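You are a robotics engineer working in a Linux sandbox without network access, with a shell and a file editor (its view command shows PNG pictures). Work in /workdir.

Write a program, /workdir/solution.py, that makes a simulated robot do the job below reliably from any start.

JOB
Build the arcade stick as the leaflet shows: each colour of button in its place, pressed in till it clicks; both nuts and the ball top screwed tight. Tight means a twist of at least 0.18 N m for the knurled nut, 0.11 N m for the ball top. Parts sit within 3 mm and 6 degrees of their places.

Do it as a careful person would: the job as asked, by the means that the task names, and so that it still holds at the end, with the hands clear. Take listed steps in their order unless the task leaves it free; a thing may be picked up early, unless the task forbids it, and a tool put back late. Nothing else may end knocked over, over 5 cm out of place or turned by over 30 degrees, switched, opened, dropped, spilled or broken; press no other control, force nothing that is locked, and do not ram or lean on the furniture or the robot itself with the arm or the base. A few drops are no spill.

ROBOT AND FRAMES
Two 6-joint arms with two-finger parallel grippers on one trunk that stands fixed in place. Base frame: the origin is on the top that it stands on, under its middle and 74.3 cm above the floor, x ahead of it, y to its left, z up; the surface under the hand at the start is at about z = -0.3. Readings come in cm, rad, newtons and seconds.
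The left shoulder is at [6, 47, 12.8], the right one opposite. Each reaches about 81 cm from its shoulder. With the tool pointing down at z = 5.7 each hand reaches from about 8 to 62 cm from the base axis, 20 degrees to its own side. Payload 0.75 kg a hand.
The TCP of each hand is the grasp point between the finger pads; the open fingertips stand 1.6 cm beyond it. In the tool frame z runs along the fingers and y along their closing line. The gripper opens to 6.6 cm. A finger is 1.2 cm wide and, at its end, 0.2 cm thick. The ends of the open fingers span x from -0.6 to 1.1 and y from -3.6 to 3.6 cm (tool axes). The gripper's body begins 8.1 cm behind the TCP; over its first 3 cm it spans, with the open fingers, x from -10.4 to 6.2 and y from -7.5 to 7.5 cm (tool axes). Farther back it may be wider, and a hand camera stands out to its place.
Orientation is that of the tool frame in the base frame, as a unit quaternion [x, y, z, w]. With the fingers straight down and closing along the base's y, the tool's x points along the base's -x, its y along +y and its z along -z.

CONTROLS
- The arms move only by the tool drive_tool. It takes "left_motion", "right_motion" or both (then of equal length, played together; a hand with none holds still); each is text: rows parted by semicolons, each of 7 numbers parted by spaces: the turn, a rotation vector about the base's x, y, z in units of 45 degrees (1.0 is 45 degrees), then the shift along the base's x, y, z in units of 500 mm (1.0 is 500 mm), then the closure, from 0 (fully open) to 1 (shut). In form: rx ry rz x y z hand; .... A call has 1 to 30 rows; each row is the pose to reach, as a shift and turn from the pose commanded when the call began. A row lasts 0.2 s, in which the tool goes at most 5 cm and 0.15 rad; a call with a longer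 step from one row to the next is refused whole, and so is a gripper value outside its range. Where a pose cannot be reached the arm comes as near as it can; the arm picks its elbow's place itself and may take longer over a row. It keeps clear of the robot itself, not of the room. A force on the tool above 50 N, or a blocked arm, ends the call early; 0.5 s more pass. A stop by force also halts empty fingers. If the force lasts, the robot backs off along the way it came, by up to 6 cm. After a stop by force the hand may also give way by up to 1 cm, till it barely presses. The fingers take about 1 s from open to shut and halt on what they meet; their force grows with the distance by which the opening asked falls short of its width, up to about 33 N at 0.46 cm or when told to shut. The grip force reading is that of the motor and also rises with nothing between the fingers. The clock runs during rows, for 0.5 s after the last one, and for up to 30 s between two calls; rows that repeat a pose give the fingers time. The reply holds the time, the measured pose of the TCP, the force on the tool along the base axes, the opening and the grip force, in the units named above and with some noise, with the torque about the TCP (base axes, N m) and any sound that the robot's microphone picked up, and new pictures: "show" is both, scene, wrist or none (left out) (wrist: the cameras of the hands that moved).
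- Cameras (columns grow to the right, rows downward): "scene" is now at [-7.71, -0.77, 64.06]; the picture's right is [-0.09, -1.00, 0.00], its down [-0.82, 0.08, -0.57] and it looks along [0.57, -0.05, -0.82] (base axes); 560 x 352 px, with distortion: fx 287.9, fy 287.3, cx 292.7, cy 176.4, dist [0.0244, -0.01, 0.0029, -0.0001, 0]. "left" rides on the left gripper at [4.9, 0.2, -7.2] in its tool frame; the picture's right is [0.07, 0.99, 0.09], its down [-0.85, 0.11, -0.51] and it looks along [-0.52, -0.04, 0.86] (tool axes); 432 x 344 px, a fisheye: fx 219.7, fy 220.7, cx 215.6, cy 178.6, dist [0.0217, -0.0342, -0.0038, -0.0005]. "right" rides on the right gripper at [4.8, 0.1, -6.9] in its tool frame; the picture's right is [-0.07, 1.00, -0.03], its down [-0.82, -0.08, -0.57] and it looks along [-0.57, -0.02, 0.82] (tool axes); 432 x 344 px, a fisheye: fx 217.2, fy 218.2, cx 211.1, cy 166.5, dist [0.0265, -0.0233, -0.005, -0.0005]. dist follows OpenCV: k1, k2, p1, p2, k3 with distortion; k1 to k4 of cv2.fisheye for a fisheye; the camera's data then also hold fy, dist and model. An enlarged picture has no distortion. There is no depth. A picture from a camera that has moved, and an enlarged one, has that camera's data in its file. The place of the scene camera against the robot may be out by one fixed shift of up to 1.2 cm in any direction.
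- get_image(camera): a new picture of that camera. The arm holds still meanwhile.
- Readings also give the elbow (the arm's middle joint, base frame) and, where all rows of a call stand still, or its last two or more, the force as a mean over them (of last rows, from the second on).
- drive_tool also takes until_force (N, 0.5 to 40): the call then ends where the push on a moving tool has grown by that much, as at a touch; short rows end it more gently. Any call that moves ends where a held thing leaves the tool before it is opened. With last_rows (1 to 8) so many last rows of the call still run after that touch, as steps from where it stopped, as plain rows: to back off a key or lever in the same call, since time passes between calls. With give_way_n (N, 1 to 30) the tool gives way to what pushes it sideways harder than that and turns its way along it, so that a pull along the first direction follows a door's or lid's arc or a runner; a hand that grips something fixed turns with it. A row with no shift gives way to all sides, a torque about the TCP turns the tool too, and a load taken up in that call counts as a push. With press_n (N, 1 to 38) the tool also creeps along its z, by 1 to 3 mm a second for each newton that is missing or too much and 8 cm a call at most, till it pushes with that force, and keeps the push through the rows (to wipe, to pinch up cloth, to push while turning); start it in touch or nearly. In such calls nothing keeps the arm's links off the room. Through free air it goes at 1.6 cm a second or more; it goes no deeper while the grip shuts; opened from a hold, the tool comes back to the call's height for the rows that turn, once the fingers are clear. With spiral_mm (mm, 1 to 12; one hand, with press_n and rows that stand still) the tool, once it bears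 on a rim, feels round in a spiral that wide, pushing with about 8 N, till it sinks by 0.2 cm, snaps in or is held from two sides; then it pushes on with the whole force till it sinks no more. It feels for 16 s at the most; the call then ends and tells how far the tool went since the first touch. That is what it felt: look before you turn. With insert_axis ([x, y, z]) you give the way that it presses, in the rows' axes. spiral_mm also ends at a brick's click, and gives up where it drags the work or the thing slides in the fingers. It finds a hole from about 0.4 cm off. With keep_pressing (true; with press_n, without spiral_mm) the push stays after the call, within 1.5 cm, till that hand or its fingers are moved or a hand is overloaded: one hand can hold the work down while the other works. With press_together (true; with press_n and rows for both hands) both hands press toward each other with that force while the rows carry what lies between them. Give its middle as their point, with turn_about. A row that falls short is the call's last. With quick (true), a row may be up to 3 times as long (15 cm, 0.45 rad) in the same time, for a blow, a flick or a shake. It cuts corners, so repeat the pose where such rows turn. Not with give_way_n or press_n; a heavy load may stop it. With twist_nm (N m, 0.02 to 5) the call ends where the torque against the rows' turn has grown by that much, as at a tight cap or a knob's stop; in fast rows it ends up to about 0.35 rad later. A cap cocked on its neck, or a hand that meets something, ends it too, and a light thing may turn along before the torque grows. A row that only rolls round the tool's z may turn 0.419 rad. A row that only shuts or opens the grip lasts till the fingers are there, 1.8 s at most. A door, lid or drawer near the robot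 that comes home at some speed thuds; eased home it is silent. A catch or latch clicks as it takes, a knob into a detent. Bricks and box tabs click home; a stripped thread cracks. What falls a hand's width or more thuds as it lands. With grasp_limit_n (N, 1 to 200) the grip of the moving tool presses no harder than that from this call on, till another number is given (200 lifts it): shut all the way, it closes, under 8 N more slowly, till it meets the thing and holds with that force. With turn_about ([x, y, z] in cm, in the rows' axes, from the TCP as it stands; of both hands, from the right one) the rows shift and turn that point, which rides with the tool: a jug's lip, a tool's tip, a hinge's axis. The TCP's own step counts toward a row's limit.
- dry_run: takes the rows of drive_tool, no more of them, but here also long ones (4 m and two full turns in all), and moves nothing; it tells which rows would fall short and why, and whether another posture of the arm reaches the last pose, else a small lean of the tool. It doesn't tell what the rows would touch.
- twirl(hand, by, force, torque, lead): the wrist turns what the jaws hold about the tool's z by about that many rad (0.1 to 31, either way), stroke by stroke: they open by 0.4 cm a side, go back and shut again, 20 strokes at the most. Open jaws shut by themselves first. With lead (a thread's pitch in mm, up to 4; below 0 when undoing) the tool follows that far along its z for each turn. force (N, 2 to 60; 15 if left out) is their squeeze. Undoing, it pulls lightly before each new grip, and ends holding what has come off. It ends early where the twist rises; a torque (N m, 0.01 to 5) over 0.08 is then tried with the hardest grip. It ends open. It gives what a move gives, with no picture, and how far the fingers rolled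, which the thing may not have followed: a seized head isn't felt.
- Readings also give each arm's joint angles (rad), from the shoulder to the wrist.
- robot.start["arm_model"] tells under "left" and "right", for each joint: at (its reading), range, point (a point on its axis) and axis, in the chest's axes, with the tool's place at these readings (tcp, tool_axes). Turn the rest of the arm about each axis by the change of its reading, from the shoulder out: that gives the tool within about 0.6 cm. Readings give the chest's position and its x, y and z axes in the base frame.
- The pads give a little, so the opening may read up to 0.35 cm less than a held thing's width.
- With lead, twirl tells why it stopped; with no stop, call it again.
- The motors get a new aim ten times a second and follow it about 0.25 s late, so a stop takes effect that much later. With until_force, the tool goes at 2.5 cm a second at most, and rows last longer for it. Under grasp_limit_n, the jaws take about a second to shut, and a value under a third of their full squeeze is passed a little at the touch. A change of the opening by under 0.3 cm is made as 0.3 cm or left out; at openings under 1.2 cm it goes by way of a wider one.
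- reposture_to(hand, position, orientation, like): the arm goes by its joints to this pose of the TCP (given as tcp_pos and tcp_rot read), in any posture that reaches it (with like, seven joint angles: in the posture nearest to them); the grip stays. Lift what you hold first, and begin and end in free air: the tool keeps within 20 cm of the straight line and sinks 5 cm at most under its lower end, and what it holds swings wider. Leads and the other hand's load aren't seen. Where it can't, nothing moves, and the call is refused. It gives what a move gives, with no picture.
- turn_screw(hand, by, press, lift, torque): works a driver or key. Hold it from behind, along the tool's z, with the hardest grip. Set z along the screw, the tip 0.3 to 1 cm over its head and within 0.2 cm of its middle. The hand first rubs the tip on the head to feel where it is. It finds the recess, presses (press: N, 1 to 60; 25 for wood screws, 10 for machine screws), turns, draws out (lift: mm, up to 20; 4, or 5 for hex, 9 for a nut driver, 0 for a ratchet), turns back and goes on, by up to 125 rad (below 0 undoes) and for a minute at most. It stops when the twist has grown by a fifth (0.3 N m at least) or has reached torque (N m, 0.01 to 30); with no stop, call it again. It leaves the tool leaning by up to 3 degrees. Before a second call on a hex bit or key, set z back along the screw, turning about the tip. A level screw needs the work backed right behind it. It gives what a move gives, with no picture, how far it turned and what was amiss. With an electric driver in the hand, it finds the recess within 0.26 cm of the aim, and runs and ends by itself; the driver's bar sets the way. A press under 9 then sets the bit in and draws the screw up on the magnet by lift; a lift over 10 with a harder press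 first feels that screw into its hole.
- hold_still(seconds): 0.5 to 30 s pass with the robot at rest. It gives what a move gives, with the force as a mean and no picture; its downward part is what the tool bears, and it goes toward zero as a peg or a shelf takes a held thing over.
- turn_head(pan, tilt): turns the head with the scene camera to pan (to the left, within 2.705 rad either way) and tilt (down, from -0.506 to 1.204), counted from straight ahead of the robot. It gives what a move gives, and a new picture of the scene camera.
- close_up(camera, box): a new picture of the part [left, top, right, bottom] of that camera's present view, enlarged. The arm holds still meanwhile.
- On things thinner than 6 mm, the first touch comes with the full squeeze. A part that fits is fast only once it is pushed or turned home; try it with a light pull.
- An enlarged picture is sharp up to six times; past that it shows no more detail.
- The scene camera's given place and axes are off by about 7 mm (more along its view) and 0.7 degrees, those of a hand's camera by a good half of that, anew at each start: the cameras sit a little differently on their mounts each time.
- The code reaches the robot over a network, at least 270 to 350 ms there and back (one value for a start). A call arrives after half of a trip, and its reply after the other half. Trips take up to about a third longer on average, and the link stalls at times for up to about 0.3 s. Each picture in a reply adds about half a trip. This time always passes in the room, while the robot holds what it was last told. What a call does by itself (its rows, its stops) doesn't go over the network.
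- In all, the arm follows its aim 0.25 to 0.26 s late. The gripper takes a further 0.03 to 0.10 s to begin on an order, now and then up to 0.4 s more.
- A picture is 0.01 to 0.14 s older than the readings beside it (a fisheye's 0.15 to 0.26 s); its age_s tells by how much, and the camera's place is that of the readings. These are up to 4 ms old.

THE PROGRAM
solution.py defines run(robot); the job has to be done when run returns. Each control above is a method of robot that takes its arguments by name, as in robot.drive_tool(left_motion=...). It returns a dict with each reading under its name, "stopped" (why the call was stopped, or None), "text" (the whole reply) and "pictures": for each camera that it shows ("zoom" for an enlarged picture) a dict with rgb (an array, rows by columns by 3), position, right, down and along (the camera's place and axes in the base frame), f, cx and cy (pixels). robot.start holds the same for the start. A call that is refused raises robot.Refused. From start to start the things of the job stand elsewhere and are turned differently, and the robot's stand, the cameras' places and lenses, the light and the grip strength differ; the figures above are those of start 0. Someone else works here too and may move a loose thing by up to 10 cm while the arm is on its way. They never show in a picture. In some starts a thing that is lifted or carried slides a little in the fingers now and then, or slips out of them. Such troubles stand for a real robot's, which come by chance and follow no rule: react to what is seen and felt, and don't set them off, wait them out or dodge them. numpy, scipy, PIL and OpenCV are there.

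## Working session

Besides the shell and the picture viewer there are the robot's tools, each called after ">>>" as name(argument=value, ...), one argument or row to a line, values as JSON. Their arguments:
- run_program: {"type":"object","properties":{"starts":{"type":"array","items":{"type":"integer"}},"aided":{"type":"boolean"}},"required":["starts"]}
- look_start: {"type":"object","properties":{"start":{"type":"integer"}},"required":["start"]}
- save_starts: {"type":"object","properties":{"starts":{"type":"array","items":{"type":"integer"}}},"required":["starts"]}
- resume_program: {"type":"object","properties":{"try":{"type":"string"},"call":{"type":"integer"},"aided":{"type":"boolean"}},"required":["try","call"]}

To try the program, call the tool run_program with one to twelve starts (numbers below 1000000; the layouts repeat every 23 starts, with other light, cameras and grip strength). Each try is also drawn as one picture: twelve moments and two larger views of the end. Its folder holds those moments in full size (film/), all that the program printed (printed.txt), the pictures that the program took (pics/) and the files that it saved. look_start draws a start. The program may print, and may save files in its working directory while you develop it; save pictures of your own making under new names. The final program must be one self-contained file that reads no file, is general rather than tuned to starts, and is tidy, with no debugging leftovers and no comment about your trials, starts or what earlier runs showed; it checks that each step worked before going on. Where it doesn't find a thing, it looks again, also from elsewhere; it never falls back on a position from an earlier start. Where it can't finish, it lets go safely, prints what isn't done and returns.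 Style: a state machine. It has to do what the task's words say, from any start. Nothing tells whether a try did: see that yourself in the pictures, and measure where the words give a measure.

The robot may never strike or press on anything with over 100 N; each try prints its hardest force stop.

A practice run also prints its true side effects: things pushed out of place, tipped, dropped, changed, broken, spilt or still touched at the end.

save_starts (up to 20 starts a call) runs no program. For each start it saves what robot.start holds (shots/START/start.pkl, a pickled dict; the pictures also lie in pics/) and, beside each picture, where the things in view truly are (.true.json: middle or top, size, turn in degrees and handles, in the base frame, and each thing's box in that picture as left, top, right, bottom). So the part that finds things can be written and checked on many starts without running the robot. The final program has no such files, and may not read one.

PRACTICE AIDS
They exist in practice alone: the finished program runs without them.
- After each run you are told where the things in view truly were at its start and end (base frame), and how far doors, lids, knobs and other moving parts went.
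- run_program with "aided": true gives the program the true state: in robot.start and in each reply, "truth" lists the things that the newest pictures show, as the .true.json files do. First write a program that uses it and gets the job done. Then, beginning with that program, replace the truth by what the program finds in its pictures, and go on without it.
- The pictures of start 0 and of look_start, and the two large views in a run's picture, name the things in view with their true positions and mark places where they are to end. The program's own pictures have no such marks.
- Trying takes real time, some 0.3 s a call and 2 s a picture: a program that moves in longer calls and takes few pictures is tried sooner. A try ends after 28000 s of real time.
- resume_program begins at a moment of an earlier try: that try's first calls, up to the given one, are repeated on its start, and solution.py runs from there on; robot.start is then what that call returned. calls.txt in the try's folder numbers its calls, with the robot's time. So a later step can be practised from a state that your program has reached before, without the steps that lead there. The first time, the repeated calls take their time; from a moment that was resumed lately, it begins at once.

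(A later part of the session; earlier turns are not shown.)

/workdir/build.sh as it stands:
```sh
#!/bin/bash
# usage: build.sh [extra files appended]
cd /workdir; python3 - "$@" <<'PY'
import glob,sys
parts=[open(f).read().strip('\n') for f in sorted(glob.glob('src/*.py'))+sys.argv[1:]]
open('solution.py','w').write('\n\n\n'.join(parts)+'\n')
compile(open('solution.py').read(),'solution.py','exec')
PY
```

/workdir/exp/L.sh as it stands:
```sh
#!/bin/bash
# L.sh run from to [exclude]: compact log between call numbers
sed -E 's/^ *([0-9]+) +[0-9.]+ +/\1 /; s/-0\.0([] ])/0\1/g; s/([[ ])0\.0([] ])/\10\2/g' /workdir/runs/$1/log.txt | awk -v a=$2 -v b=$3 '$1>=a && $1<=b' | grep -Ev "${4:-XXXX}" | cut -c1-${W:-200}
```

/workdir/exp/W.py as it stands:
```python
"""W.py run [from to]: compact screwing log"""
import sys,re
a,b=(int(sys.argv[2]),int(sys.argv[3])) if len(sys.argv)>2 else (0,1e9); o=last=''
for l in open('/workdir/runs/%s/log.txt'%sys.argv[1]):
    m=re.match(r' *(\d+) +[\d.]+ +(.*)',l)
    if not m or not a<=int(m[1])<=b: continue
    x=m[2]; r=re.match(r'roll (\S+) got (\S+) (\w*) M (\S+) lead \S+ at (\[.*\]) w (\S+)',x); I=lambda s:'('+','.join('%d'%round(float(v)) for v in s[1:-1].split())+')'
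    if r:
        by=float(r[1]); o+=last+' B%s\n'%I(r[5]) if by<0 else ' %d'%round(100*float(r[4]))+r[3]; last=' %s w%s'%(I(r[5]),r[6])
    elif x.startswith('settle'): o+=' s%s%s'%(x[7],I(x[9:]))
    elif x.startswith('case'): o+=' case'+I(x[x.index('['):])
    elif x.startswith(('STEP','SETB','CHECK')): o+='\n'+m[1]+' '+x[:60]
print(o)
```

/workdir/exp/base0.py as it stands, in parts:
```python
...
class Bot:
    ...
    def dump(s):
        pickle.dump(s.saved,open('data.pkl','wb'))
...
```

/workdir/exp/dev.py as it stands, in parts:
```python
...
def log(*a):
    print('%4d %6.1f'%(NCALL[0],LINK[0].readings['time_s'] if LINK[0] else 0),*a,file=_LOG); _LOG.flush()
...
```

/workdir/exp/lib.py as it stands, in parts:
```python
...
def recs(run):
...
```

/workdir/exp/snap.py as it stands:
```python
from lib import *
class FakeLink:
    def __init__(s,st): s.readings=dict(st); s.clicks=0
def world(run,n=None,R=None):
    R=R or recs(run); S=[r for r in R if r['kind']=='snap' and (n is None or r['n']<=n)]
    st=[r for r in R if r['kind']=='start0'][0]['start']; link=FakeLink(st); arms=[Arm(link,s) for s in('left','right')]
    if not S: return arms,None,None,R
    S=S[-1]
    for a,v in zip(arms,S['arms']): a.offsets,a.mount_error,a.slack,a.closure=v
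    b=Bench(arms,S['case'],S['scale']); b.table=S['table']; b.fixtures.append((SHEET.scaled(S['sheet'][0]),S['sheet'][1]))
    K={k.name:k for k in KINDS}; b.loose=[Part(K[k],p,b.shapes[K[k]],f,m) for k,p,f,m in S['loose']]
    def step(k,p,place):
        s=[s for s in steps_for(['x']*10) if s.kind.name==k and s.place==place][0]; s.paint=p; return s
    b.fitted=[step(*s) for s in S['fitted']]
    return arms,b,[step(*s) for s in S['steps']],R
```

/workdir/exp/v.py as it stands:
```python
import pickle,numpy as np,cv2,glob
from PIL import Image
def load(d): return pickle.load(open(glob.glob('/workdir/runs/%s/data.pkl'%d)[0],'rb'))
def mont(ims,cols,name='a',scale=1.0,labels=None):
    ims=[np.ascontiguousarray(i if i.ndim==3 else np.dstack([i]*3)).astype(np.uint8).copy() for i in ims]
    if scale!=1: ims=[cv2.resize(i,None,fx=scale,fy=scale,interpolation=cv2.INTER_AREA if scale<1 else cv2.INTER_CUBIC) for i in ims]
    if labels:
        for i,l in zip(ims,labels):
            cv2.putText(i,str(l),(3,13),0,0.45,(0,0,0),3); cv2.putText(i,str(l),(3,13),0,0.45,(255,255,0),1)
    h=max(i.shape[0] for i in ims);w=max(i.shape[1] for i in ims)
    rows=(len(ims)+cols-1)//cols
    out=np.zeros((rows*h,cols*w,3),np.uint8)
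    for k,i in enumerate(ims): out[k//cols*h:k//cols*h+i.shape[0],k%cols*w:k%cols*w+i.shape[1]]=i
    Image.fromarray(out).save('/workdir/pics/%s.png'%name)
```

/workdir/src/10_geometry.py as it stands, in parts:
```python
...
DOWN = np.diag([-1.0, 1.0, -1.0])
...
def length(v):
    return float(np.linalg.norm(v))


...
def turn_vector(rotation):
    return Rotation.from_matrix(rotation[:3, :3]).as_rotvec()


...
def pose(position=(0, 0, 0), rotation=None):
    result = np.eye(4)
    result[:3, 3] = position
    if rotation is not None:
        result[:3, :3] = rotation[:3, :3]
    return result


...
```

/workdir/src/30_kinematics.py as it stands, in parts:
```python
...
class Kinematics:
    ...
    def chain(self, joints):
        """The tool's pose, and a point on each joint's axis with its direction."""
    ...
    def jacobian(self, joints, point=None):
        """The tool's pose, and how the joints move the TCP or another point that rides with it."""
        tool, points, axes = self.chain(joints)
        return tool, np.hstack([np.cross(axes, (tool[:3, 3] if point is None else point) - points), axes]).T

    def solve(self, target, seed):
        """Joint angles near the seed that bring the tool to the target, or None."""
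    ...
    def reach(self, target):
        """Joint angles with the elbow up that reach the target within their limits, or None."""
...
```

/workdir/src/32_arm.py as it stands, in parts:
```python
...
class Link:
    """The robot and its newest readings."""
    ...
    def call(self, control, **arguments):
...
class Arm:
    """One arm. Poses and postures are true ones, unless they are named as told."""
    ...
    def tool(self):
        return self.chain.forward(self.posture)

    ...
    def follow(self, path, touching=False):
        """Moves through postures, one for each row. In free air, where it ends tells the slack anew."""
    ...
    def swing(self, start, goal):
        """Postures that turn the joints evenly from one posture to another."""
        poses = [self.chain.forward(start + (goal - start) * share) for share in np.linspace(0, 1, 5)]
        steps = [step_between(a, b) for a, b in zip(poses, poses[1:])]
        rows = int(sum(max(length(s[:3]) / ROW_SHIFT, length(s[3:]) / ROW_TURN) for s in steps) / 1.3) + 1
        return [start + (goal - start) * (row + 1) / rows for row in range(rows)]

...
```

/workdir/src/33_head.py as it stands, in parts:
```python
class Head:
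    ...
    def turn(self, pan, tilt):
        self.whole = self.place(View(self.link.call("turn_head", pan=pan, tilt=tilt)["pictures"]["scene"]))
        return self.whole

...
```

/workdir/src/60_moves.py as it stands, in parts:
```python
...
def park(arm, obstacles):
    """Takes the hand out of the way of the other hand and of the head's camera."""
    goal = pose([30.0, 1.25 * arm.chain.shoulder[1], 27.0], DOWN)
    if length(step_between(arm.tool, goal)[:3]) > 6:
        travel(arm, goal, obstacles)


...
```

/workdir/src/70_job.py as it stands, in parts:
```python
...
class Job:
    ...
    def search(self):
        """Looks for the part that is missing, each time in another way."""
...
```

>>> run_program(
  starts=[2,7,4,10],
  aided=true,
)

```text
start 2: the program ran to its end; ended at 741 s after 387 calls; force stops 0; side effects: none; picture: runs/022_start2/film.png
truly, at the start (base frame, cm): arcade stick case middle [37.7, 5.8, 3.2], turned -94.0 degrees; joystick unit middle [24.0, 35.3, 3.9], turned -94.0 degrees; square gate middle [26.2, 43.5, 0.2], turned -117.0 degrees; mounting plate middle [48.2, 38.0, 1.6], turned -87.0 degrees; dust washer middle [44.6, 29.6, 1.3], turned -87.0 degrees; shaft sleeve middle [57.1, 44.0, 1.3], turned -51.0 degrees; knurled nut middle [51.8, 57.7, 0.5], turned 177.0 degrees; knurled nut middle [34.1, 39.3, 0.5], turned 120.0 degrees; ball top middle [20.8, 25.1, 1.4], turned -38.0 degrees; large arcade button middle [39.4, -24.2, 1.2], turned -84.0 degrees; large arcade button middle [13.7, 2.0, 1.2], turned 5.0 degrees; large arcade button middle [33.1, -34.5, 1.2], turned -164.0 degrees; large arcade button middle [31.8, -23.3, 1.2], turned 30.0 degrees; large arcade button middle [33.8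, -16.4, 1.2], turned -23.0 degrees; large arcade button middle [19.5, 10.8, 1.2], turned 80.0 degrees; large arcade button middle [58.4, -26.4, 1.2], turned -3.0 degrees
truly, at the end (base frame, cm): arcade stick case middle [37.7, 5.8, 3.2], turned -94.0 degrees; joystick unit middle [37.7, 15.7, 5.7], turned -94.0 degrees; square gate middle [26.2, 43.5, 0.2], turned -117.0 degrees; mounting plate middle [37.7, 15.7, 5.2], turned -94.0 degrees; dust washer middle [37.6, 15.7, 5.6], turned -105.0 degrees; shaft sleeve middle [37.6, 15.6, 7.2], turned -101.0 degrees; knurled nut middle [42.8, 15.3, 6.5], turned 166.0 degrees; knurled nut middle [34.1, 39.3, 0.5], turned 120.0 degrees; ball top middle [37.7, 15.7, 10.8], turned -150.0 degrees; large arcade button middle [39.4, -24.2, 1.2], turned -84.0 degrees; large arcade button middle [13.7, 2.0, 1.2], turned 5.0 degrees; large arcade button middle [33.1, -34.5, 1.2], turned -164.0 degrees; large arcade button middle [31.8, -23.3, 1.2], turned 30.0 degrees; large arcade button middle [33.8, -16.4, 1.2], turned -23.0 degrees; large arcade button middle [19.5, 10.8, 1.2], turned 80.0 degrees; large arcade button middle [46.6, -35.5, 1.2], turned -57.0 degrees
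INSERT: the ball top catches on its way in
INSERT: the ball top catches on its way in
SCREW: the ball top gives way before it is tight
SCREW: the hand does not come up
RECOVER: the hand does not come up
RECOVER: the hand does not come up
RECOVER: the hand does not come up
RECOVER: the hand does not come up
RECOVER: the hand does not come up
RECOVER: the hand does not come up
Not done: ball top

start 7: the program ran to its end; ended at 1889 s after 702 calls; force stops 0; side effects: as nut was turned back after it was tightened; picture: runs/022_start7/film.png
truly, at the start (base frame, cm): arcade stick case middle [33.0, -10.7, 3.3], turned -100.0 degrees; joystick unit middle [18.3, 21.7, 4.0], turned -156.0 degrees; square gate middle [44.1, 38.1, -0.1], turned 36.0 degrees; mounting plate middle [43.5, 23.1, 1.5], turned 67.0 degrees; dust washer middle [35.7, 16.4, 1.2], turned 52.0 degrees; shaft sleeve middle [27.4, 17.1, 1.1], turned -87.0 degrees; knurled nut middle [16.6, 0.8, 0.3], turned 5.0 degrees; knurled nut middle [7.7, 34.7, 0.3], turned 143.0 degrees; ball top middle [48.7, -5.1, 1.3], turned -49.0 degrees; large arcade button middle [16.0, -56.6, 1.1], turned -171.0 degrees; large arcade button middle [20.1, -35.6, 1.1], turned -14.0 degrees; large arcade button middle [28.6, -46.2, 1.1], turned 56.0 degrees; large arcade button middle [13.7, -28.5, 1.1], turned -86.0 degrees; large arcade button middle [37.5, -46.9, 1.1], turned -84.0 degrees; large arcade button middle [11.8, -8.9, 1.1], turned 60.0 degrees; large arcade button middle [8.9, 7.6, 1.1], turned 82.0 degrees
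truly, at the end (base frame, cm): arcade stick case middle [32.7, -10.3, 3.3], turned -98.0 degrees; joystick unit middle [33.3, 0.4, 5.9], turned 172.0 degrees; square gate middle [44.1, 38.1, -0.1], turned 36.0 degrees; mounting plate middle [33.4, 0.3, 5.4], turned 82.0 degrees; dust washer middle [33.3, 0.4, 6.5], turned 106.0 degrees; shaft sleeve middle [27.4, 17.1, 1.1], turned -87.0 degrees; knurled nut middle [36.4, -0.3, 6.7], turned 28.0 degrees; knurled nut middle [38.9, -0.4, 7.1], turned -118.0 degrees; ball top middle [48.7, -5.1, 1.3], turned -49.0 degrees; large arcade button middle [16.0, -56.6, 1.1], turned -171.0 degrees; large arcade button middle [20.1, -35.6, 1.1], turned -14.0 degrees; large arcade button middle [28.6, -46.2, 1.1], turned 56.0 degrees; large arcade button middle [13.7, -28.5, 1.1], turned -86.0 degrees; large arcade button middle [37.5, -46.9, 1.1], turned -84.0 degrees; large arcade button middle [11.8, -8.9, 1.1], turned 60.0 degrees; large arcade button middle [8.9, 7.6, 1.1], turned 82.0 degrees
CALIBRATE: the case has moved while the hands looked at it
CALIBRATE: the case has moved while the hands looked at it
SCREW: something is in the hand's way
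SCREW: something is in the hand's way
SCREW: the fingers did not close on the knurled nut
CHECK: the knurled nut is not in its seat
SCREW: a straight move leaves the arm's reach
SCREW: something is in the hand's way
SCREW: something is in the hand's way
RESEAT: the fingers did not close on the dust washer
GRASP: the dust washer is not where it was
The dust washer is not to be found.
Not done: dust washer, shaft sleeve, ball top

start 4: the program ran to its end; ended at 2290 s after 812 calls; force stops 0; side effects: none; picture: runs/022_start4/film.png
truly, at the start (base frame, cm): arcade stick case middle [26.3, 2.5, 3.1], turned 0.0 degrees; joystick unit middle [1.5, 9.4, 3.7], turned 64.0 degrees; square gate middle [39.6, 35.6, 0.2], turned 92.0 degrees; mounting plate middle [30.5, 28.6, 1.6], turned 85.0 degrees; dust washer middle [25.1, 22.1, 1.3], turned -114.0 degrees; shaft sleeve middle [16.7, 15.2, 1.3], turned 54.0 degrees; knurled nut middle [7.7, 23.2, 0.5], turned -78.0 degrees; knurled nut middle [44.6, 18.9, 0.5], turned 15.0 degrees; ball top middle [29.5, 39.6, 1.4], turned -138.0 degrees; large arcade button middle [46.6, -48.6, 1.2], turned -141.0 degrees; large arcade button middle [2.4, -22.8, 1.2], turned -162.0 degrees; large arcade button middle [41.1, -19.8, 1.2], turned 85.0 degrees; large arcade button middle [24.2, -48.2, 1.2], turned 144.0 degrees; large arcade button middle [14.1, -22.9, 1.2], turned -117.0 degrees; large arcade button middle [20.4, -22.4, 1.2], turned -137.0 degrees; large arcade button middle [29.5, -22.3, 1.2], turned -102.0 degrees
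truly, at the end (base frame, cm): arcade stick case middle [25.2, 12.4, 3.1], turned -25.0 degrees; joystick unit middle [16.5, 15.6, 5.4], turned -115.0 degrees; square gate middle [39.6, 35.6, 0.2], turned 92.0 degrees; mounting plate middle [16.4, 15.5, 4.9], turned -25.0 degrees; dust washer middle [16.4, 15.7, 5.3], turned -99.0 degrees; shaft sleeve middle [20.2, 25.2, 1.3], turned 47.0 degrees; knurled nut middle [7.7, 23.2, 0.5], turned -78.0 degrees; knurled nut middle [18.5, 20.0, 5.8], turned 94.0 degrees; ball top middle [29.5, 39.6, 1.4], turned -138.0 degrees; large arcade button middle [46.6, -48.6, 1.2], turned -141.0 degrees; large arcade button middle [2.4, -22.8, 1.2], turned -162.0 degrees; large arcade button middle [41.1, -19.8, 1.2], turned 85.0 degrees; large arcade button middle [24.2, -48.2, 1.2], turned 144.0 degrees; large arcade button middle [14.1, -22.9, 1.2], turned -117.0 degrees; large arcade button middle [20.4, -22.4, 1.2], turned -137.0 degrees; large arcade button middle [29.5, -22.3, 1.2], turned -102.0 degrees
GRASP: the joystick unit is not where it was
SCREW: the fingers did not close on the knurled nut
SCREW: the fingers did not close on the knurled nut
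SCREW: the fingers did not close on the knurled nut
SCREW: the fingers did not close on the knurled nut
SCREW: the fingers did not close on the knurled nut
SCREW: a move was stopped: stopped in row 4 (left hand): the held thing left the tool; the commanded pose is now the measured one
CHOOSE: no hand can bring the dust washer to its place
CHOOSE: no hand can bring the shaft sleeve to its place
CHOOSE: no hand can bring the shaft sleeve to its place
CHOOSE: no hand can bring the shaft sleeve to its place
CHOOSE: no hand can bring the shaft sleeve to its place
CHOOSE: no hand can bring the shaft sleeve to its place
CHOOSE: no hand can bring the shaft sleeve to its place
CHOOSE: no hand can bring the shaft sleeve to its place
CHOOSE: no hand can bring the shaft sleeve to its place
CHOOSE: no hand can bring the shaft sleeve to its place
CHOOSE: no hand can bring the shaft sleeve to its place
Not done: shaft sleeve, ball top

start 10: the program ran to its end; ended at 929 s after 466 calls; force stops 0; side effects: as nut was turned back after it was tightened; picture: runs/022_start10/film.png
truly, at the start (base frame, cm): arcade stick case middle [40.0, -9.1, 3.4], turned -85.0 degrees; joystick unit middle [19.1, -2.3, 4.1], turned -85.0 degrees; square gate middle [8.8, 28.7, 0.1], turned -97.0 degrees; mounting plate middle [44.1, 24.5, 1.6], turned -85.0 degrees; dust washer middle [40.0, 15.2, 1.3], turned -87.0 degrees; shaft sleeve middle [24.1, -0.5, 1.2], turned 77.0 degrees; knurled nut middle [30.9, 23.2, 0.4], turned 44.0 degrees; knurled nut middle [42.2, 33.4, 0.4], turned 25.0 degrees; ball top middle [37.6, -35.3, 1.4], turned -35.0 degrees; large arcade button middle [10.4, -24.8, 1.2], turned -127.0 degrees; large arcade button middle [47.8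, 33.5, 1.2], turned 96.0 degrees; large arcade button middle [33.4, -48.8, 1.2], turned -93.0 degrees; large arcade button middle [44.3, -32.2, 1.2], turned 142.0 degrees; large arcade button middle [22.3, -17.2, 1.2], turned 113.0 degrees; large arcade button middle [26.3, -55.4, 1.2], turned -92.0 degrees; large arcade button middle [17.9, -26.3, 1.2], turned -64.0 degrees
truly, at the end (base frame, cm): arcade stick case middle [35.5, -2.9, 3.4], turned -76.0 degrees; square gate middle [8.8, 28.7, 0.1], turned -97.0 degrees; mounting plate middle [31.8, 7.4, 5.5], turned -75.0 degrees; dust washer middle [32.0, 7.3, 5.9], turned -58.0 degrees; shaft sleeve middle [32.0, 7.4, 7.7], turned 13.0 degrees; knurled nut middle [37.4, 8.8, 7.0], turned -38.0 degrees; knurled nut middle [42.2, 33.4, 0.4], turned 25.0 degrees; ball top middle [32.0, 7.4, 11.7], turned -121.0 degrees; large arcade button middle [10.4, -24.8, 1.2], turned -127.0 degrees; large arcade button middle [47.8, 33.5, 1.2], turned 96.0 degrees; large arcade button middle [33.4, -48.8, 1.2], turned -93.0 degrees; large arcade button middle [44.3, -32.2, 1.2], turned 142.0 degrees; large arcade button middle [22.3, -17.2, 1.2], turned 113.0 degrees; large arcade button middle [26.3, -55.4, 1.2], turned -92.0 degrees; large arcade button middle [17.9, -26.3, 1.2], turned -64.0 degrees; large arcade button middle [2.6, -33.2, 1.2], turned 91.0 degrees
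CHECK: the knurled nut binds before it is down
GRASP: the dust washer is not where it was
INSERT: the ball top catches on its way in
INSERT: the ball top catches on its way in
INSERT: the ball top catches on its way in
INSERT: the ball top catches on its way in
SCREW: the ball top gives way before it is tight
SCREW: the hand does not come up
RECOVER: the hand does not come up
RECOVER: the hand does not come up
RECOVER: the hand does not come up
RECOVER: the hand does not come up
Not done: ball top
```

```bash
cd /workdir; grep -h misfit runs/022_*/log.txt | awk '{printf $4" "}'; python3 exp/W.py 022_start2 100 | cut -c1-220 | head -40
```

```text
1.9 1.9 1.7 13.4 13.0 10.5 Traceback (most recent call last):
  File "/workdir/exp/W.py", line 3, in <module>
    a,b=(int(sys.argv[2]),int(sys.argv[3])) if len(sys.argv)>2 else (0,1e9); o=last=''
                              ~~~~~~~~^^^
IndexError: list index out of range
```

```bash
cd /workdir && n=$(grep "STEP ball" runs/022_start2/log.txt | head -1 | awk '{print $1}'); W=100 exp/L.sh 022_start2 $((n+1)) $((n+50)) "settle|case 0|trim" | head -40
```

```text
245 hover 1.00 [1.8 4.7 -7.2 0 0 0.0]
250 held 1.00 [0.5 0.5 0 -0.1 0.1 0] open 3.29/3.40
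252 held 0.82 [-0.2 0.3 0 0 -0.1 0] open 3.29/3.40
252 sight miss [0.5 1.0 0] z 5.47 TRUE [1.4 -1.1] z [10.2, 13.5] tilt 1
256 sink 6 miss [0.5 -0.3 0] z 4.55 F -1
257 sink 6 miss [0.3 -0.2 0] z 4.54 F 4
258 sink 8 miss [-0.1 0.1 0] z 4.54 F 5
259 sink 10 sway 1.0 miss [-0.5 0.3 0] z 4.52 F 8
260 sink 11 sway 1.5 miss [-0.6 0.2 0] z 4.53 F 9
261 sink 12 sway 2.0 miss [-0.9 0.3 0] z 4.54 F 9
261 amends [1.7 -1.4 -3.6]
261 SETBACK insert the ball top catches on its way in
264 held 0.68 [0 0 0 0 0 0] open 3.29/3.40
264 sight miss [0.1 -0.5 0] z 6.35 TRUE [1.8 0.2] z [10.7, 14.1] tilt 2
266 held 0.74 [0 0.0 0 0 0 0] open 3.29/3.40
266 sight miss [0.3 -0.5 0] z 5.34 TRUE [1.8 0.2] z [9.7, 13.1] tilt 2
271 sink 6 miss [-0.6 0.7 0] z 5.34 F 13
272 sink 8 miss [-0.5 0.6 0] z 5.34 F 16
273 sink 10 sway 1.0 miss [-1.0 1.0 0] z 5.32 F 17
274 sink 11 sway 1.5 miss [-1.2 1.3 0] z 5.31 F 16
275 sink 12 sway 2.0 miss [-1.8 2.4 0] z 5.32 F 16
275 amends [0.6 -0.7 0.6]
275 SETBACK insert the ball top catches on its way in
280 held 0.74 [0 0.0 0 0 0 0] open 3.29/3.40
280 sight miss [1.1 -0.7 0] z 6.14 TRUE [0.9 0.6] z [11.0, 14.2] tilt 0
282 held 0.76 [0 0 0 0 0 0] open 3.29/3.40
282 sight miss [0.1 -0.4 0] z 5.27 TRUE [1.9 0.6] z [10.1, 13.4] tilt 0
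287 sink 6 miss [0.6 -0.8 0] z 4.72 F -0
288 sink 6 miss [0 -0.5 0] z 4.51 F 4
289 sink 6 miss [-0.3 -0.1 0] z 4.51 F 6
290 sink 8 miss [-0.3 -0.1 0] z 4.49 F 4
291 sink 8 miss [-0.2 -0.2 0] z 4.49 F 4
292 roll 1.50 got 1.517  M 0.05 lead -15 at [1.1 1.0 50.6] w 3.29 g 33
292 release miss [-0.8 0.5 0] z 4.50
```

```bash
cd /workdir && python3 exp/W.py 022_start2 100 999 | grep -v "^$" | cut -c1-200 | grep -v "STEP [ds]" | head -40
```

```text
100 STEP joystick unit left cost 0.1 lean -0.00  r 21 44 s1(-1,0,0) s1(-1,0,0) case(0,0,0,0,0,0) case(0,0,0,0,0,0)
118 CHECK -0.16 panel z 5.14 TRUE [1.2 -0.1] z [1.5, 9.8] tilt 0
118 STEP mounting plate left cost 1.7 lean -0.00  r 43 44 s1(-1,0,-1) s1(-1,0,0) case(0,0,0,0,0,0) s1(1,0,1) s2(0,0,-1) case(0,0,0,0,0,0) case(0,0,0,0,0,0)
141 CHECK 0.04 panel z 5.17 TRUE [2.1 -1.1] z [4.9, 5.4] tilt 0
141 STEP knurled nut left cost 2.7 lean -0.00  r 46 48 s1(0,-1,0) s1(1,1,1) case(0,0,0,0,0,0) s1(0,-1,1) case(0,0,0,0,0,0) 5 case(1,0,0,0,0,0)
164 CHECK 0.32 panel z 5.23 TRUE [1.9 -1.2] z [5.9, 7.3] tilt 0 case(-1,-1,-1,0,0,0) s1(1,1,2) 2 4 6 8 7 10 7 8 8 46 14 86 52 case(1,1,2,0,0,0)
186 CHECK 0.47 panel z 5.28 TRUE [1.3 -0.9] z [5.9, 7.2] tilt 0 case(0,0,-1,0,0,0)
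189 CHECK 0.52 panel z 5.15 TRUE [2.1 -1.3] z [5.9, 7.2] tilt 0 case(-1,-1,0,0,0,0)
193 CHECK 0.09 panel z 5.19 TRUE [1.8 -1.1] z [5.9, 7.2] tilt 0
216 CHECK -0.02 panel z 5.18 TRUE [1.1 0.9] z [5.4, 5.7] tilt 0
243 CHECK -0.14 panel z 5.20 TRUE [-0.0 0.9] z [5.7, 8.7] tilt 0
243 STEP ball top left cost 0.0 lean -0.00  r 26 44 s1(0,0,0) s1(0,0,0) case(0,0,0,0,0,0)
261 SETBACK insert the ball top catches on its way in case(0,0,0,0,0,0) s1(0,1,1) case(0,0,0,0,0,0)
275 SETBACK insert the ball top catches on its way in case(0,0,0,0,0,0) s1(0,0,0) case(0,0,0,0,0,0) 5 case(1,0,0,0,0,0)
296 CHECK 0.40 panel z 5.16 TRUE [2.2 -0.1] z [9.3, 12.5] tilt 0 case(0,0,0,0,0,0) s1(0,1,1) 2 3 5 3 3 12 12 9 13 17 18 14 15 18
315 SETBACK screw the ball top gives way before it is tight case(0,0,0,0,0,0)
320 CHECK 0.45 panel z 5.21 TRUE [1.0 -0.1] z [9.2, 12.5] tilt 0 case(0,-1,-1,0,0,0) s3(0,0,0) 1 -3 1 2 6 14 18 16 21 21 25 31 32 39 44 42 48 44 35 36 39 34 32 34
355 SETBACK screw the hand does not come up
360 SETBACK recover the hand does not come up
365 SETBACK recover the hand does not come up
370 SETBACK recover the hand does not come up
375 SETBACK recover the hand does not come up
380 SETBACK recover the hand does not come up
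385 SETBACK recover the hand does not come up
```

```bash
cd /workdir/exp && cat > M.py <<'EOF'
"""M.py run from to step: raw readings"""
from lib import *
R=recs(sys.argv[1]); a,b=int(sys.argv[2]),int(sys.argv[3]); k=int(sys.argv[4]) if len(sys.argv)>4 else 1
L={int(l.split()[0]):l for l in open('../runs/%s/log.txt'%sys.argv[1]) if ' roll ' in l}
C=[r for r in R if r['kind']=='call' and a<=r['n']<=b]
s=min(('left','right'),key=lambda s:C[0]['st'][s+'_tcp_pos'][2]); F=lambda v,m=1:','.join('%d'%round(x*m) for x in v)
for r in C[::k]:
    t=r['st']; m=re.search(r'roll (\S+) .*M (\S+) lead (\S+) at \[(.*)\]',L.get(r['n'],''))
    print(r['n'],'p',F(t[s+'_tcp_pos'],10),'F',F(t[s+'_ft_force']),'M',F(t[s+'_moment'],100),'w',t[s+'_gripper_width'],'q6 %.1f'%t[s+'_joint angles'][6],'lead '+m[3] if m else '')
EOF
python3 M.py 022_start2 167 182; python3 M.py 022_start2 299 315 2;  python3 M.py 022_start2 326 356 3
```

```text
167 p 428,146,99 F 2,-3,3 M 11,21,1 w 4.07 q6 2.4 
168 p 429,147,74 F 10,-10,0 M 14,17,-1 w 4.07 q6 2.4 
169 p 428,148,73 F 12,-11,0 M 13,22,2 w 2.36 q6 2.4 
170 p 429,148,73 F -2,2,-2 M 35,4,4 w 2.36 q6 2.0 lead -7
171 p 429,148,73 F -2,1,-2 M 26,2,5 w 2.36 q6 1.5 lead -12
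172 p 430,148,73 F -2,1,-2 M 40,15,7 w 2.36 q6 1.1 lead -10
173 p 430,148,72 F -6,4,-4 M 12,-26,9 w 2.38 q6 0.7 lead -8
174 p 430,148,72 F -5,4,-3 M 39,-46,7 w 2.38 q6 0.4 lead -7
175 p 430,148,71 F -8,4,-3 M 22,-57,9 w 2.39 q6 0.0 lead -1
176 p 430,148,71 F -10,6,-4 M -4,-67,7 w 2.41 q6 -0.3 lead 8
177 p 430,147,70 F -11,7,-4 M -8,-104,5 w 2.45 q6 -0.7 lead 15
178 p 430,147,70 F -4,2,0 M -11,-48,6 w 2.47 q6 -1.0 lead 19
179 p 430,146,70 F 2,-2,4 M 26,-42,36 w 2.48 q6 -1.4 lead 50
180 p 430,146,70 F -14,10,-3 M -19,-56,9 w 2.5 q6 -1.4 lead 22
181 p 430,146,70 F 2,-5,0 M 103,-22,60 w 2.52 q6 -1.7 lead 68
182 p 430,145,70 F -17,12,-2 M -8,-85,34 w 2.52 q6 -1.7 lead 42
299 p 379,150,151 F 3,-3,4 M 17,19,-2 w 4.99 q6 2.4 
301 p 377,151,110 F 5,-4,0 M -15,-13,-4 w 3.28 q6 2.4 
303 p 377,153,110 F -4,6,0 M -12,-39,3 w 3.26 q6 1.6 lead -10
305 p 377,154,114 F -5,7,-2 M 8,-13,3 w 3.26 q6 1.0 lead -16
307 p 377,157,116 F -6,6,-10 M 15,-46,12 w 3.22 q6 0.3 lead 5
309 p 377,156,114 F -7,5,-9 M 18,-68,6 w 3.17 q6 -0.1 lead 11
311 p 378,156,113 F -8,5,-11 M 2,-73,11 w 3.1 q6 -0.6 lead 18
313 p 382,155,114 F -1,1,-5 M -5,-70,6 w 3.08 q6 -0.9 lead 20
315 p 382,155,112 F -6,4,-5 M -20,-61,10 w 3.04 q6 -1.3 lead 22
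326 p 378,150,111 F -1,0,0 M 23,19,-2 w 3.28 q6 2.4 
329 p 378,152,114 F -6,7,-4 M 2,-23,1 w 3.28 q6 1.2 lead -13
332 p 378,157,122 F -8,9,-9 M -8,-41,14 w 3.28 q6 0.2 lead 8
335 p 381,159,122 F -9,8,-10 M 24,-70,11 w 3.26 q6 -0.3 lead 24
338 p 386,158,122 F -7,6,-8 M 15,-92,11 w 3.26 q6 -0.6 lead 36
341 p 387,156,120 F -17,14,-11 M 15,-103,11 w 3.26 q6 -0.7 lead 42
344 p 387,153,119 F -16,13,-8 M -9,-109,8 w 3.19 q6 -0.9 lead 72
347 p 386,152,118 F -17,16,-7 M -80,-170,5 w 3.13 q6 -1.1 lead 89
350 p 386,152,118 F -12,10,-5 M -79,-144,7 w 3.11 q6 -1.2 lead 79
353 p 383,154,115 F 11,-11,1 M -33,-41,3 w 5.0 q6 -1.2 
356 p 382,154,117 F 15,-15,1 M -41,-43,-4 w 4.19 q6 -1.2 
```

```bash
cd /workdir/exp && python3 - <<'EOF'
from snap import *
arms,b,st,R=world('022_start2'); a=arms[0]; q0=None
for r in R:
    if r['kind']=='call' and (168<=r['n']<=182 and r['n']%2==0 or r['n'] in(326,332,338,344,350)):
        a.link.readings.update(r['st']); q=a.joints
        if r['n'] in(168,326): q0=q
        print(r['n'],((q-q0)*1e3).round(0)[:5],(a.tool[:2,2]*57).round(1))
EOF
```

```text
168 [0. 0. 0. 0. 0.] [-0.1 -0. ]
170 [-5. -1.  5. 10. -6.] [-0.3 -0.5]
172 [-24.   4.  -4.  57.   3.] [-2.1 -2.3]
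174 [-45.  40. -61. 109.  74.] [-6.  -3.1]
176 [ -53.  104. -163.  127.  196.] [-10.5  -1.2]
178 [ -45.  188. -299.  112.  349.] [-14.5   3. ]
180 [ -28.  270. -435.   72.  493.] [-16.9   8.2]
182 [  -7.  348. -568.   19.  619.] [-17.7  13.3]
326 [0. 0. 0. 0. 0.] [0.1 0.1]
332 [ -57.   40. -102.  104.  158.] [-7.9 -0.8]
338 [ -69.  247. -409.  103.  513.] [-18.5   8.5]
344 [ -48.  524. -820.   71.  920.] [-26.9  19.8]
350 [ -34.  526. -821.   39.  922.] [-25.8  21.4]
```

```bash
cd /workdir && sed -n '169,172p' runs/022_start2/calls.txt | cut -c1-600; python3 - <<'EOF'
import pickle,numpy as np
np.set_printoptions(precision=4,suppress=True)
st=pickle.load(open('shots/2/start.pkl','rb')); m=st['arm_model']['left']
print(np.array(m['axis'])[6],np.array(m['tool_axes'])[2],st['left_tcp_rot'],np.array(m['at'])-st['left_joint angles'])
EOF
```

```text
169 329.5 s drive_tool
170 331.5 s drive_tool
171 333.6 s drive_tool
172 335.6 s drive_tool
[ 0.0086 -0.0122  0.9999] [-0.0078  0.0122 -0.9999] [0.0, 1.0, 0.006, -0.004] [ 0.0004 -0.0005  0.0002 -0.0008 -0.0006  0.0006 -0.0003]
```

```bash
cd /workdir && cat > exp/e15.py <<'EOF'
def run(robot):
    link=Link(robot); LINK[0]=link; arms=[Arm(link,s) for s in('left','right')]; rng=np.random.default_rng(int(robot.start['left_tcp_pos'][0]*100)); out=[]
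    CMD={a.side:a.told for a in arms}; call=Link.call
    def tracked(self,control,**k):
        r=call(self,control,**k)
        for s in CMD:
            if s+'_motion' in k:
                v=np.array(k[s+'_motion'].split(';')[-1].split(),float); CMD[s]=pose(CMD[s][:3,3]+50*v[3:6],turn(v[:3]*math.pi/4)@CMD[s][:3,:3])
        if r['stopped'] or 'reach' in r['text']: log('BAD')
        return r
    Link.call=tracked
    for a in arms: out.append((a.side,CMD[a.side],a.joints,a.joints,a.slack.copy())); park(a,[])
    for a in arms:
        for i in range(22):
            b=-np.sign(a.foot[1])*rng.uniform(-.3,.9); T=pose(a.foot+turn(Z*b)@X*rng.uniform(20,54)+Z*13,turn(Z*(b+rng.uniform(-2.3,2.3)))@DOWN); q=a.chain.reach(T)
            if q is None or q[2]<.55: continue
            for d in ([0,-.06,-.06,0,0,0],[0]*6,[0,-.06,-.06,0,0,0]):
                q0=a.joints; a.follow(a.swing(a.posture,q+d)+[q+d]*3); out.append((a.side,CMD[a.side],q0,a.joints,a.slack.copy()))
        park(a,[])
    pickle.dump((dict(robot.start),out),open('sag.pkl','wb'))
EOF
./build.sh exp/dev.py exp/e15.py
```

```text
(no output)
```

>>> run_program(
  starts=[2,7,10],
  aided=true,
)

```text
start 2: the program ran to its end; ended at 356 s after 136 calls; force stops 0; side effects: none; picture: runs/023_start2/film.png
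truly, at the start (base frame, cm): arcade stick case middle [37.7, 5.8, 3.2], turned -94.0 degrees; joystick unit middle [24.0, 35.3, 3.9], turned -94.0 degrees; square gate middle [26.2, 43.5, 0.2], turned -117.0 degrees; mounting plate middle [48.2, 38.0, 1.6], turned -87.0 degrees; dust washer middle [44.6, 29.6, 1.3], turned -87.0 degrees; shaft sleeve middle [57.1, 44.0, 1.3], turned -51.0 degrees; knurled nut middle [51.8, 57.7, 0.5], turned 177.0 degrees; knurled nut middle [34.1, 39.3, 0.5], turned 120.0 degrees; ball top middle [20.8, 25.1, 1.4], turned -38.0 degrees; large arcade button middle [39.4, -24.2, 1.2], turned -84.0 degrees; large arcade button middle [13.7, 2.0, 1.2], turned 5.0 degrees; large arcade button middle [33.1, -34.5, 1.2], turned -164.0 degrees; large arcade button middle [31.8, -23.3, 1.2], turned 30.0 degrees; large arcade button middle [33.8, -16.4, 1.2], turned -23.0 degrees; large arcade button middle [19.5, 10.8, 1.2], turned 80.0 degrees; large arcade button middle [58.4, -26.4, 1.2], turned -3.0 degrees
truly, at the end (base frame, cm): arcade stick case middle [37.7, 5.8, 3.2], turned -94.0 degrees; joystick unit middle [24.0, 35.3, 3.9], turned -94.0 degrees; square gate middle [26.2, 43.5, 0.2], turned -117.0 degrees; mounting plate middle [48.2, 38.0, 1.6], turned -87.0 degrees; dust washer middle [44.6, 29.6, 1.3], turned -87.0 degrees; shaft sleeve middle [57.1, 44.0, 1.3], turned -51.0 degrees; knurled nut middle [51.8, 57.7, 0.5], turned 177.0 degrees; knurled nut middle [34.1, 39.3, 0.5], turned 120.0 degrees; ball top middle [20.8, 25.1, 1.4], turned -38.0 degrees; large arcade button middle [39.4, -24.2, 1.2], turned -84.0 degrees; large arcade button middle [13.7, 2.0, 1.2], turned 5.0 degrees; large arcade button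 middle [33.1, -34.5, 1.2], turned -164.0 degrees; large arcade button middle [31.8, -23.3, 1.2], turned 30.0 degrees; large arcade button middle [33.8, -16.4, 1.2], turned -23.0 degrees; large arcade button middle [19.5, 10.8, 1.2], turned 80.0 degrees; large arcade button middle [58.4, -26.4, 1.2], turned -3.0 degrees

start 7: the program ran to its end; ended at 357 s after 138 calls; force stops 0; side effects: none; picture: runs/023_start7/film.png
truly, at the start (base frame, cm): arcade stick case middle [33.0, -10.7, 3.3], turned -100.0 degrees; joystick unit middle [18.3, 21.7, 4.0], turned -156.0 degrees; square gate middle [44.1, 38.1, -0.1], turned 36.0 degrees; mounting plate middle [43.5, 23.1, 1.5], turned 67.0 degrees; dust washer middle [35.7, 16.4, 1.2], turned 52.0 degrees; shaft sleeve middle [27.4, 17.1, 1.1], turned -87.0 degrees; knurled nut middle [16.6, 0.8, 0.3], turned 5.0 degrees; knurled nut middle [7.7, 34.7, 0.3], turned 143.0 degrees; ball top middle [48.7, -5.1, 1.3], turned -49.0 degrees; large arcade button middle [16.0, -56.6, 1.1], turned -171.0 degrees; large arcade button middle [20.1, -35.6, 1.1], turned -14.0 degrees; large arcade button middle [28.6, -46.2, 1.1], turned 56.0 degrees; large arcade button middle [13.7, -28.5, 1.1], turned -86.0 degrees; large arcade button middle [37.5, -46.9, 1.1], turned -84.0 degrees; large arcade button middle [11.8, -8.9, 1.1], turned 60.0 degrees; large arcade button middle [8.9, 7.6, 1.1], turned 82.0 degrees
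truly, at the end (base frame, cm): arcade stick case middle [33.0, -10.7, 3.3], turned -100.0 degrees; joystick unit middle [18.3, 21.7, 4.0], turned -156.0 degrees; square gate middle [44.1, 38.1, -0.1], turned 36.0 degrees; mounting plate middle [43.5, 23.1, 1.5], turned 67.0 degrees; dust washer middle [35.7, 16.4, 1.2], turned 52.0 degrees; shaft sleeve middle [27.4, 17.1, 1.1], turned -87.0 degrees; knurled nut middle [16.6, 0.8, 0.3], turned 5.0 degrees; knurled nut middle [7.7, 34.7, 0.3], turned 143.0 degrees; ball top middle [48.7, -5.1, 1.3], turned -49.0 degrees; large arcade button middle [16.0, -56.6, 1.1], turned -171.0 degrees; large arcade button middle [20.1, -35.6, 1.1], turned -14.0 degrees; large arcade button middle [28.6, -46.2, 1.1], turned 56.0 degrees; large arcade button middle [13.7, -28.5, 1.1], turned -86.0 degrees; large arcade button middle [37.5, -46.9, 1.1], turned -84.0 degrees; large arcade button middle [11.8, -8.9, 1.1], turned 60.0 degrees; large arcade button middle [8.9, 7.6, 1.1], turned 82.0 degrees

start 10: the program ran to its end; ended at 371 s after 139 calls; force stops 0; side effects: none; picture: runs/023_start10/film.png
truly, at the start (base frame, cm): arcade stick case middle [40.0, -9.1, 3.4], turned -85.0 degrees; joystick unit middle [19.1, -2.3, 4.1], turned -85.0 degrees; square gate middle [8.8, 28.7, 0.1], turned -97.0 degrees; mounting plate middle [44.1, 24.5, 1.6], turned -85.0 degrees; dust washer middle [40.0, 15.2, 1.3], turned -87.0 degrees; shaft sleeve middle [24.1, -0.5, 1.2], turned 77.0 degrees; knurled nut middle [30.9, 23.2, 0.4], turned 44.0 degrees; knurled nut middle [42.2, 33.4, 0.4], turned 25.0 degrees; ball top middle [37.6, -35.3, 1.4], turned -35.0 degrees; large arcade button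 middle [10.4, -24.8, 1.2], turned -127.0 degrees; large arcade button middle [47.8, 33.5, 1.2], turned 96.0 degrees; large arcade button middle [33.4, -48.8, 1.2], turned -93.0 degrees; large arcade button middle [44.3, -32.2, 1.2], turned 142.0 degrees; large arcade button middle [22.3, -17.2, 1.2], turned 113.0 degrees; large arcade button middle [26.3, -55.4, 1.2], turned -92.0 degrees; large arcade button middle [17.9, -26.3, 1.2], turned -64.0 degrees
truly, at the end (base frame, cm): arcade stick case middle [40.0, -9.1, 3.4], turned -85.0 degrees; joystick unit middle [19.1, -2.3, 4.1], turned -85.0 degrees; square gate middle [8.8, 28.7, 0.1], turned -97.0 degrees; mounting plate middle [44.1, 24.5, 1.6], turned -85.0 degrees; dust washer middle [40.0, 15.2, 1.3], turned -87.0 degrees; shaft sleeve middle [24.1, -0.5, 1.2], turned 77.0 degrees; knurled nut middle [30.9, 23.2, 0.4], turned 44.0 degrees; knurled nut middle [42.2, 33.4, 0.4], turned 25.0 degrees; ball top middle [37.6, -35.3, 1.4], turned -35.0 degrees; large arcade button middle [10.4, -24.8, 1.2], turned -127.0 degrees; large arcade button middle [47.8, 33.5, 1.2], turned 96.0 degrees; large arcade button middle [33.4, -48.8, 1.2], turned -93.0 degrees; large arcade button middle [44.3, -32.2, 1.2], turned 142.0 degrees; large arcade button middle [22.3, -17.2, 1.2], turned 113.0 degrees; large arcade button middle [26.3, -55.4, 1.2], turned -92.0 degrees; large arcade button middle [17.9, -26.3, 1.2], turned -64.0 degrees
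```

```bash
cd /workdir/exp && grep -c BAD ../runs/023_*/log.txt; cat > g31.py <<'EOF'
from snap import *
ALL=[]
for s in(2,7,10):
    st,out=pickle.load(open('../runs/023_start%d/sag.pkl'%s,'rb'))
    for side in('left','right'):
        a=Arm(FakeLink(st),side); O=[o for o in out if o[0]==side]; C0=O[0][1]; O=O[1:]
        lev=[];J=[]
        for o in O:
            T,P,_=a.chain.chain(o[3]); lev.append([length((P[i]-P[j])[:2]) for i,j in((4,1),(4,2))]); J.append(a.chain.jacobian(o[3]))
        lev=np.array(lev); H=np.array([np.sign(o[3]-o[2])*(abs(o[3]-o[2])>.02) for o in O])
        def lag(x):
            return np.array([a.chain.solve(pose(o[1][:3,3]+x[:3],o[1][:3,:3]@turn(x[3:6])),o[3])-o[3] for o in O])*1e3
        def res(x):
            m=H*x[6:12]; m[:,1]+=H[:,1]*x[12]*lev[:,0]+x[13]*lev[:,0]+x[14]; m[:,2]+=x[15]*lev[:,1]
            return ((lag(x)-m)*(H!=0)).ravel()
        r=least_squares(res,np.zeros(16),loss='soft_l1',f_scale=3,diff_step=None,x_scale=[.1]*3+[.003]*3+[1]*6+[.03,.03,1,.03],jac='3-point',max_nfev=15); x=r.x
        print(s,side,'p0',(C0[:3,3]+x[:3]).round(2),'dp',x[:3].round(2),'vsDOWN',(turn_vector(C0[:3,:3]@turn(x[3:6])@DOWN.T)*1e3).round(0),'band',x[6:13].round(2),'sag',x[13:].round(2),'rms',r.fun.reshape(-1,6).std(0).round(1))
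EOF
python3 g31.py
```

```text
../runs/023_start10/log.txt:0
../runs/023_start2/log.txt:0
../runs/023_start7/log.txt:0
2 left p0 [26.87 10.63 28.92] dp [-0.18  0.12  0.81] vsDOWN [-6. -3. -1.] band [4.01 3.68 8.54 1.21 3.26 3.08 0.32] sag [-0.51 -1.19 -0.15] rms [1.2 2.4 4.  1.1 2.9 2.3]
2 right p0 [ 32.11 -14.79  23.52] dp [-0.11 -0.04  0.79] vsDOWN [ 5. -5.  1.] band [3.73 5.8  7.02 0.92 3.72 3.21 0.26] sag [-0.66  5.76 -0.16] rms [0.9 2.4 3.8 0.9 2.2 2.6]
7 left p0 [28.87  2.23 23.81] dp [-0.11  0.1   1.18] vsDOWN [-8. -4. -3.] band [2.91 4.11 6.12 1.31 1.08 2.9  0.31] sag [-0.54  0.66 -0.17] rms [1.4 2.3 3.7 1.2 2.7 1.7]
7 right p0 [ 27.72 -22.05  30.63] dp [-0.16 -0.11  0.54] vsDOWN [ 2. -4.  1.] band [2.57 5.97 7.9  1.15 2.3  2.11 0.27] sag [-0.57  2.06 -0.19] rms [1.4 2.4 3.5 0.6 2.1 2.6]
10 left p0 [39.57 47.06 20.9 ] dp [ 0.07 -0.02  0.54] vsDOWN [-1. -5. -2.] band [2.29 5.91 7.98 1.04 3.27 4.28 0.28] sag [-0.55  2.77 -0.25] rms [1.1 2.4 4.2 1.2 3.  2. ]
10 right p0 [ 28.25 -30.86  32.65] dp [-0.11 -0.06  0.34] vsDOWN [ 2. -2. -0.] band [3.04 2.73 7.17 1.21 2.33 2.42 0.32] sag [-0.57  4.32 -0.22] rms [1.6 2.4 3.3 1.2 1.7 2.3]
```

```bash
cd /workdir/exp && sed -i 's/m\[:,2\]+=x\[15\]\*lev\[:,1\]/m[:,2]+=x[15]*lev[:,1]+H[:,2]*x[16]*lev[:,1]+x[17]*lev[:,0]/; s/np.zeros(16)/np.zeros(18)/; s/\[.03,.03,1,.03\]/[.03,.03,1,.03,.03,.03]/; s/print(s,side,.*,.band/print(s,side,'"'"'band/' g31.py && python3 g31.py; grep -B2 -A0 "misfit 1[03]" ../runs/022_start7/log.txt | cut -c1-200; python3 - <<'EOF'
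from lib import *
R=recs('022_start7')
print([(r['n'],[(t['centre'],t['yaw'] if 'yaw' in t else '') for t in r['truth'] if 'case' in t['name']]) for r in R if r['kind']=='call' and r['truth'] and r['n']<100][::14])
EOF
```

```text
2 left band [ 3.81  3.71 12.32  1.22  3.36  3.05  0.32] sag [-0.51 -0.49 -0.08 -0.13 -0.07] rms [1.2 2.4 3.9 1.1 2.9 2.2]
2 right band [3.91 5.94 6.24 0.93 3.62 3.22 0.26] sag [-0.66  4.69 -0.25  0.03  0.1 ] rms [1.  2.4 3.7 0.9 2.1 2.6]
7 left band [ 2.8   4.1  52.15  1.29  1.18  2.84  0.31] sag [-0.53  1.22 -0.13 -1.58 -0.07] rms [1.4 2.4 3.7 1.1 2.7 1.6]
7 right band [2.5  5.93 0.23 1.14 2.34 2.09 0.27] sag [-0.57  2.43 -0.15  0.26 -0.04] rms [1.4 2.4 3.6 0.6 2.2 2.6]
10 left band [  2.12   5.87 -14.12   1.04   3.55   4.29   0.29] sag [-0.54  3.55 -0.14  0.75 -0.11] rms [1.  2.4 4.1 1.2 3.1 2. ]
10 right band [2.9  2.73 1.32 1.18 2.67 2.38 0.32] sag [-0.57  6.06 -0.11  0.2  -0.13] rms [1.6 2.4 3.3 1.2 1.7 2.2]
  31   72.2 misfit 13.4
  31   72.2 SETBACK calibrate the case has moved while the hands looked at it
  61  139.7 misfit 13.0
  61  139.7 SETBACK calibrate the case has moved while the hands looked at it
  91  206.7 misfit 10.5
[(3, [([33.0, -10.7, 3.3], -100.0)]), (27, [([33.0, -10.7, 3.3], -100.0)]), (51, [([33.0, -10.7, 3.3], -100.0)]), (75, [([33.0, -10.7, 3.3], -100.0)]), (98, [([33.0, -10.7, 3.3], -100.0)])]
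```

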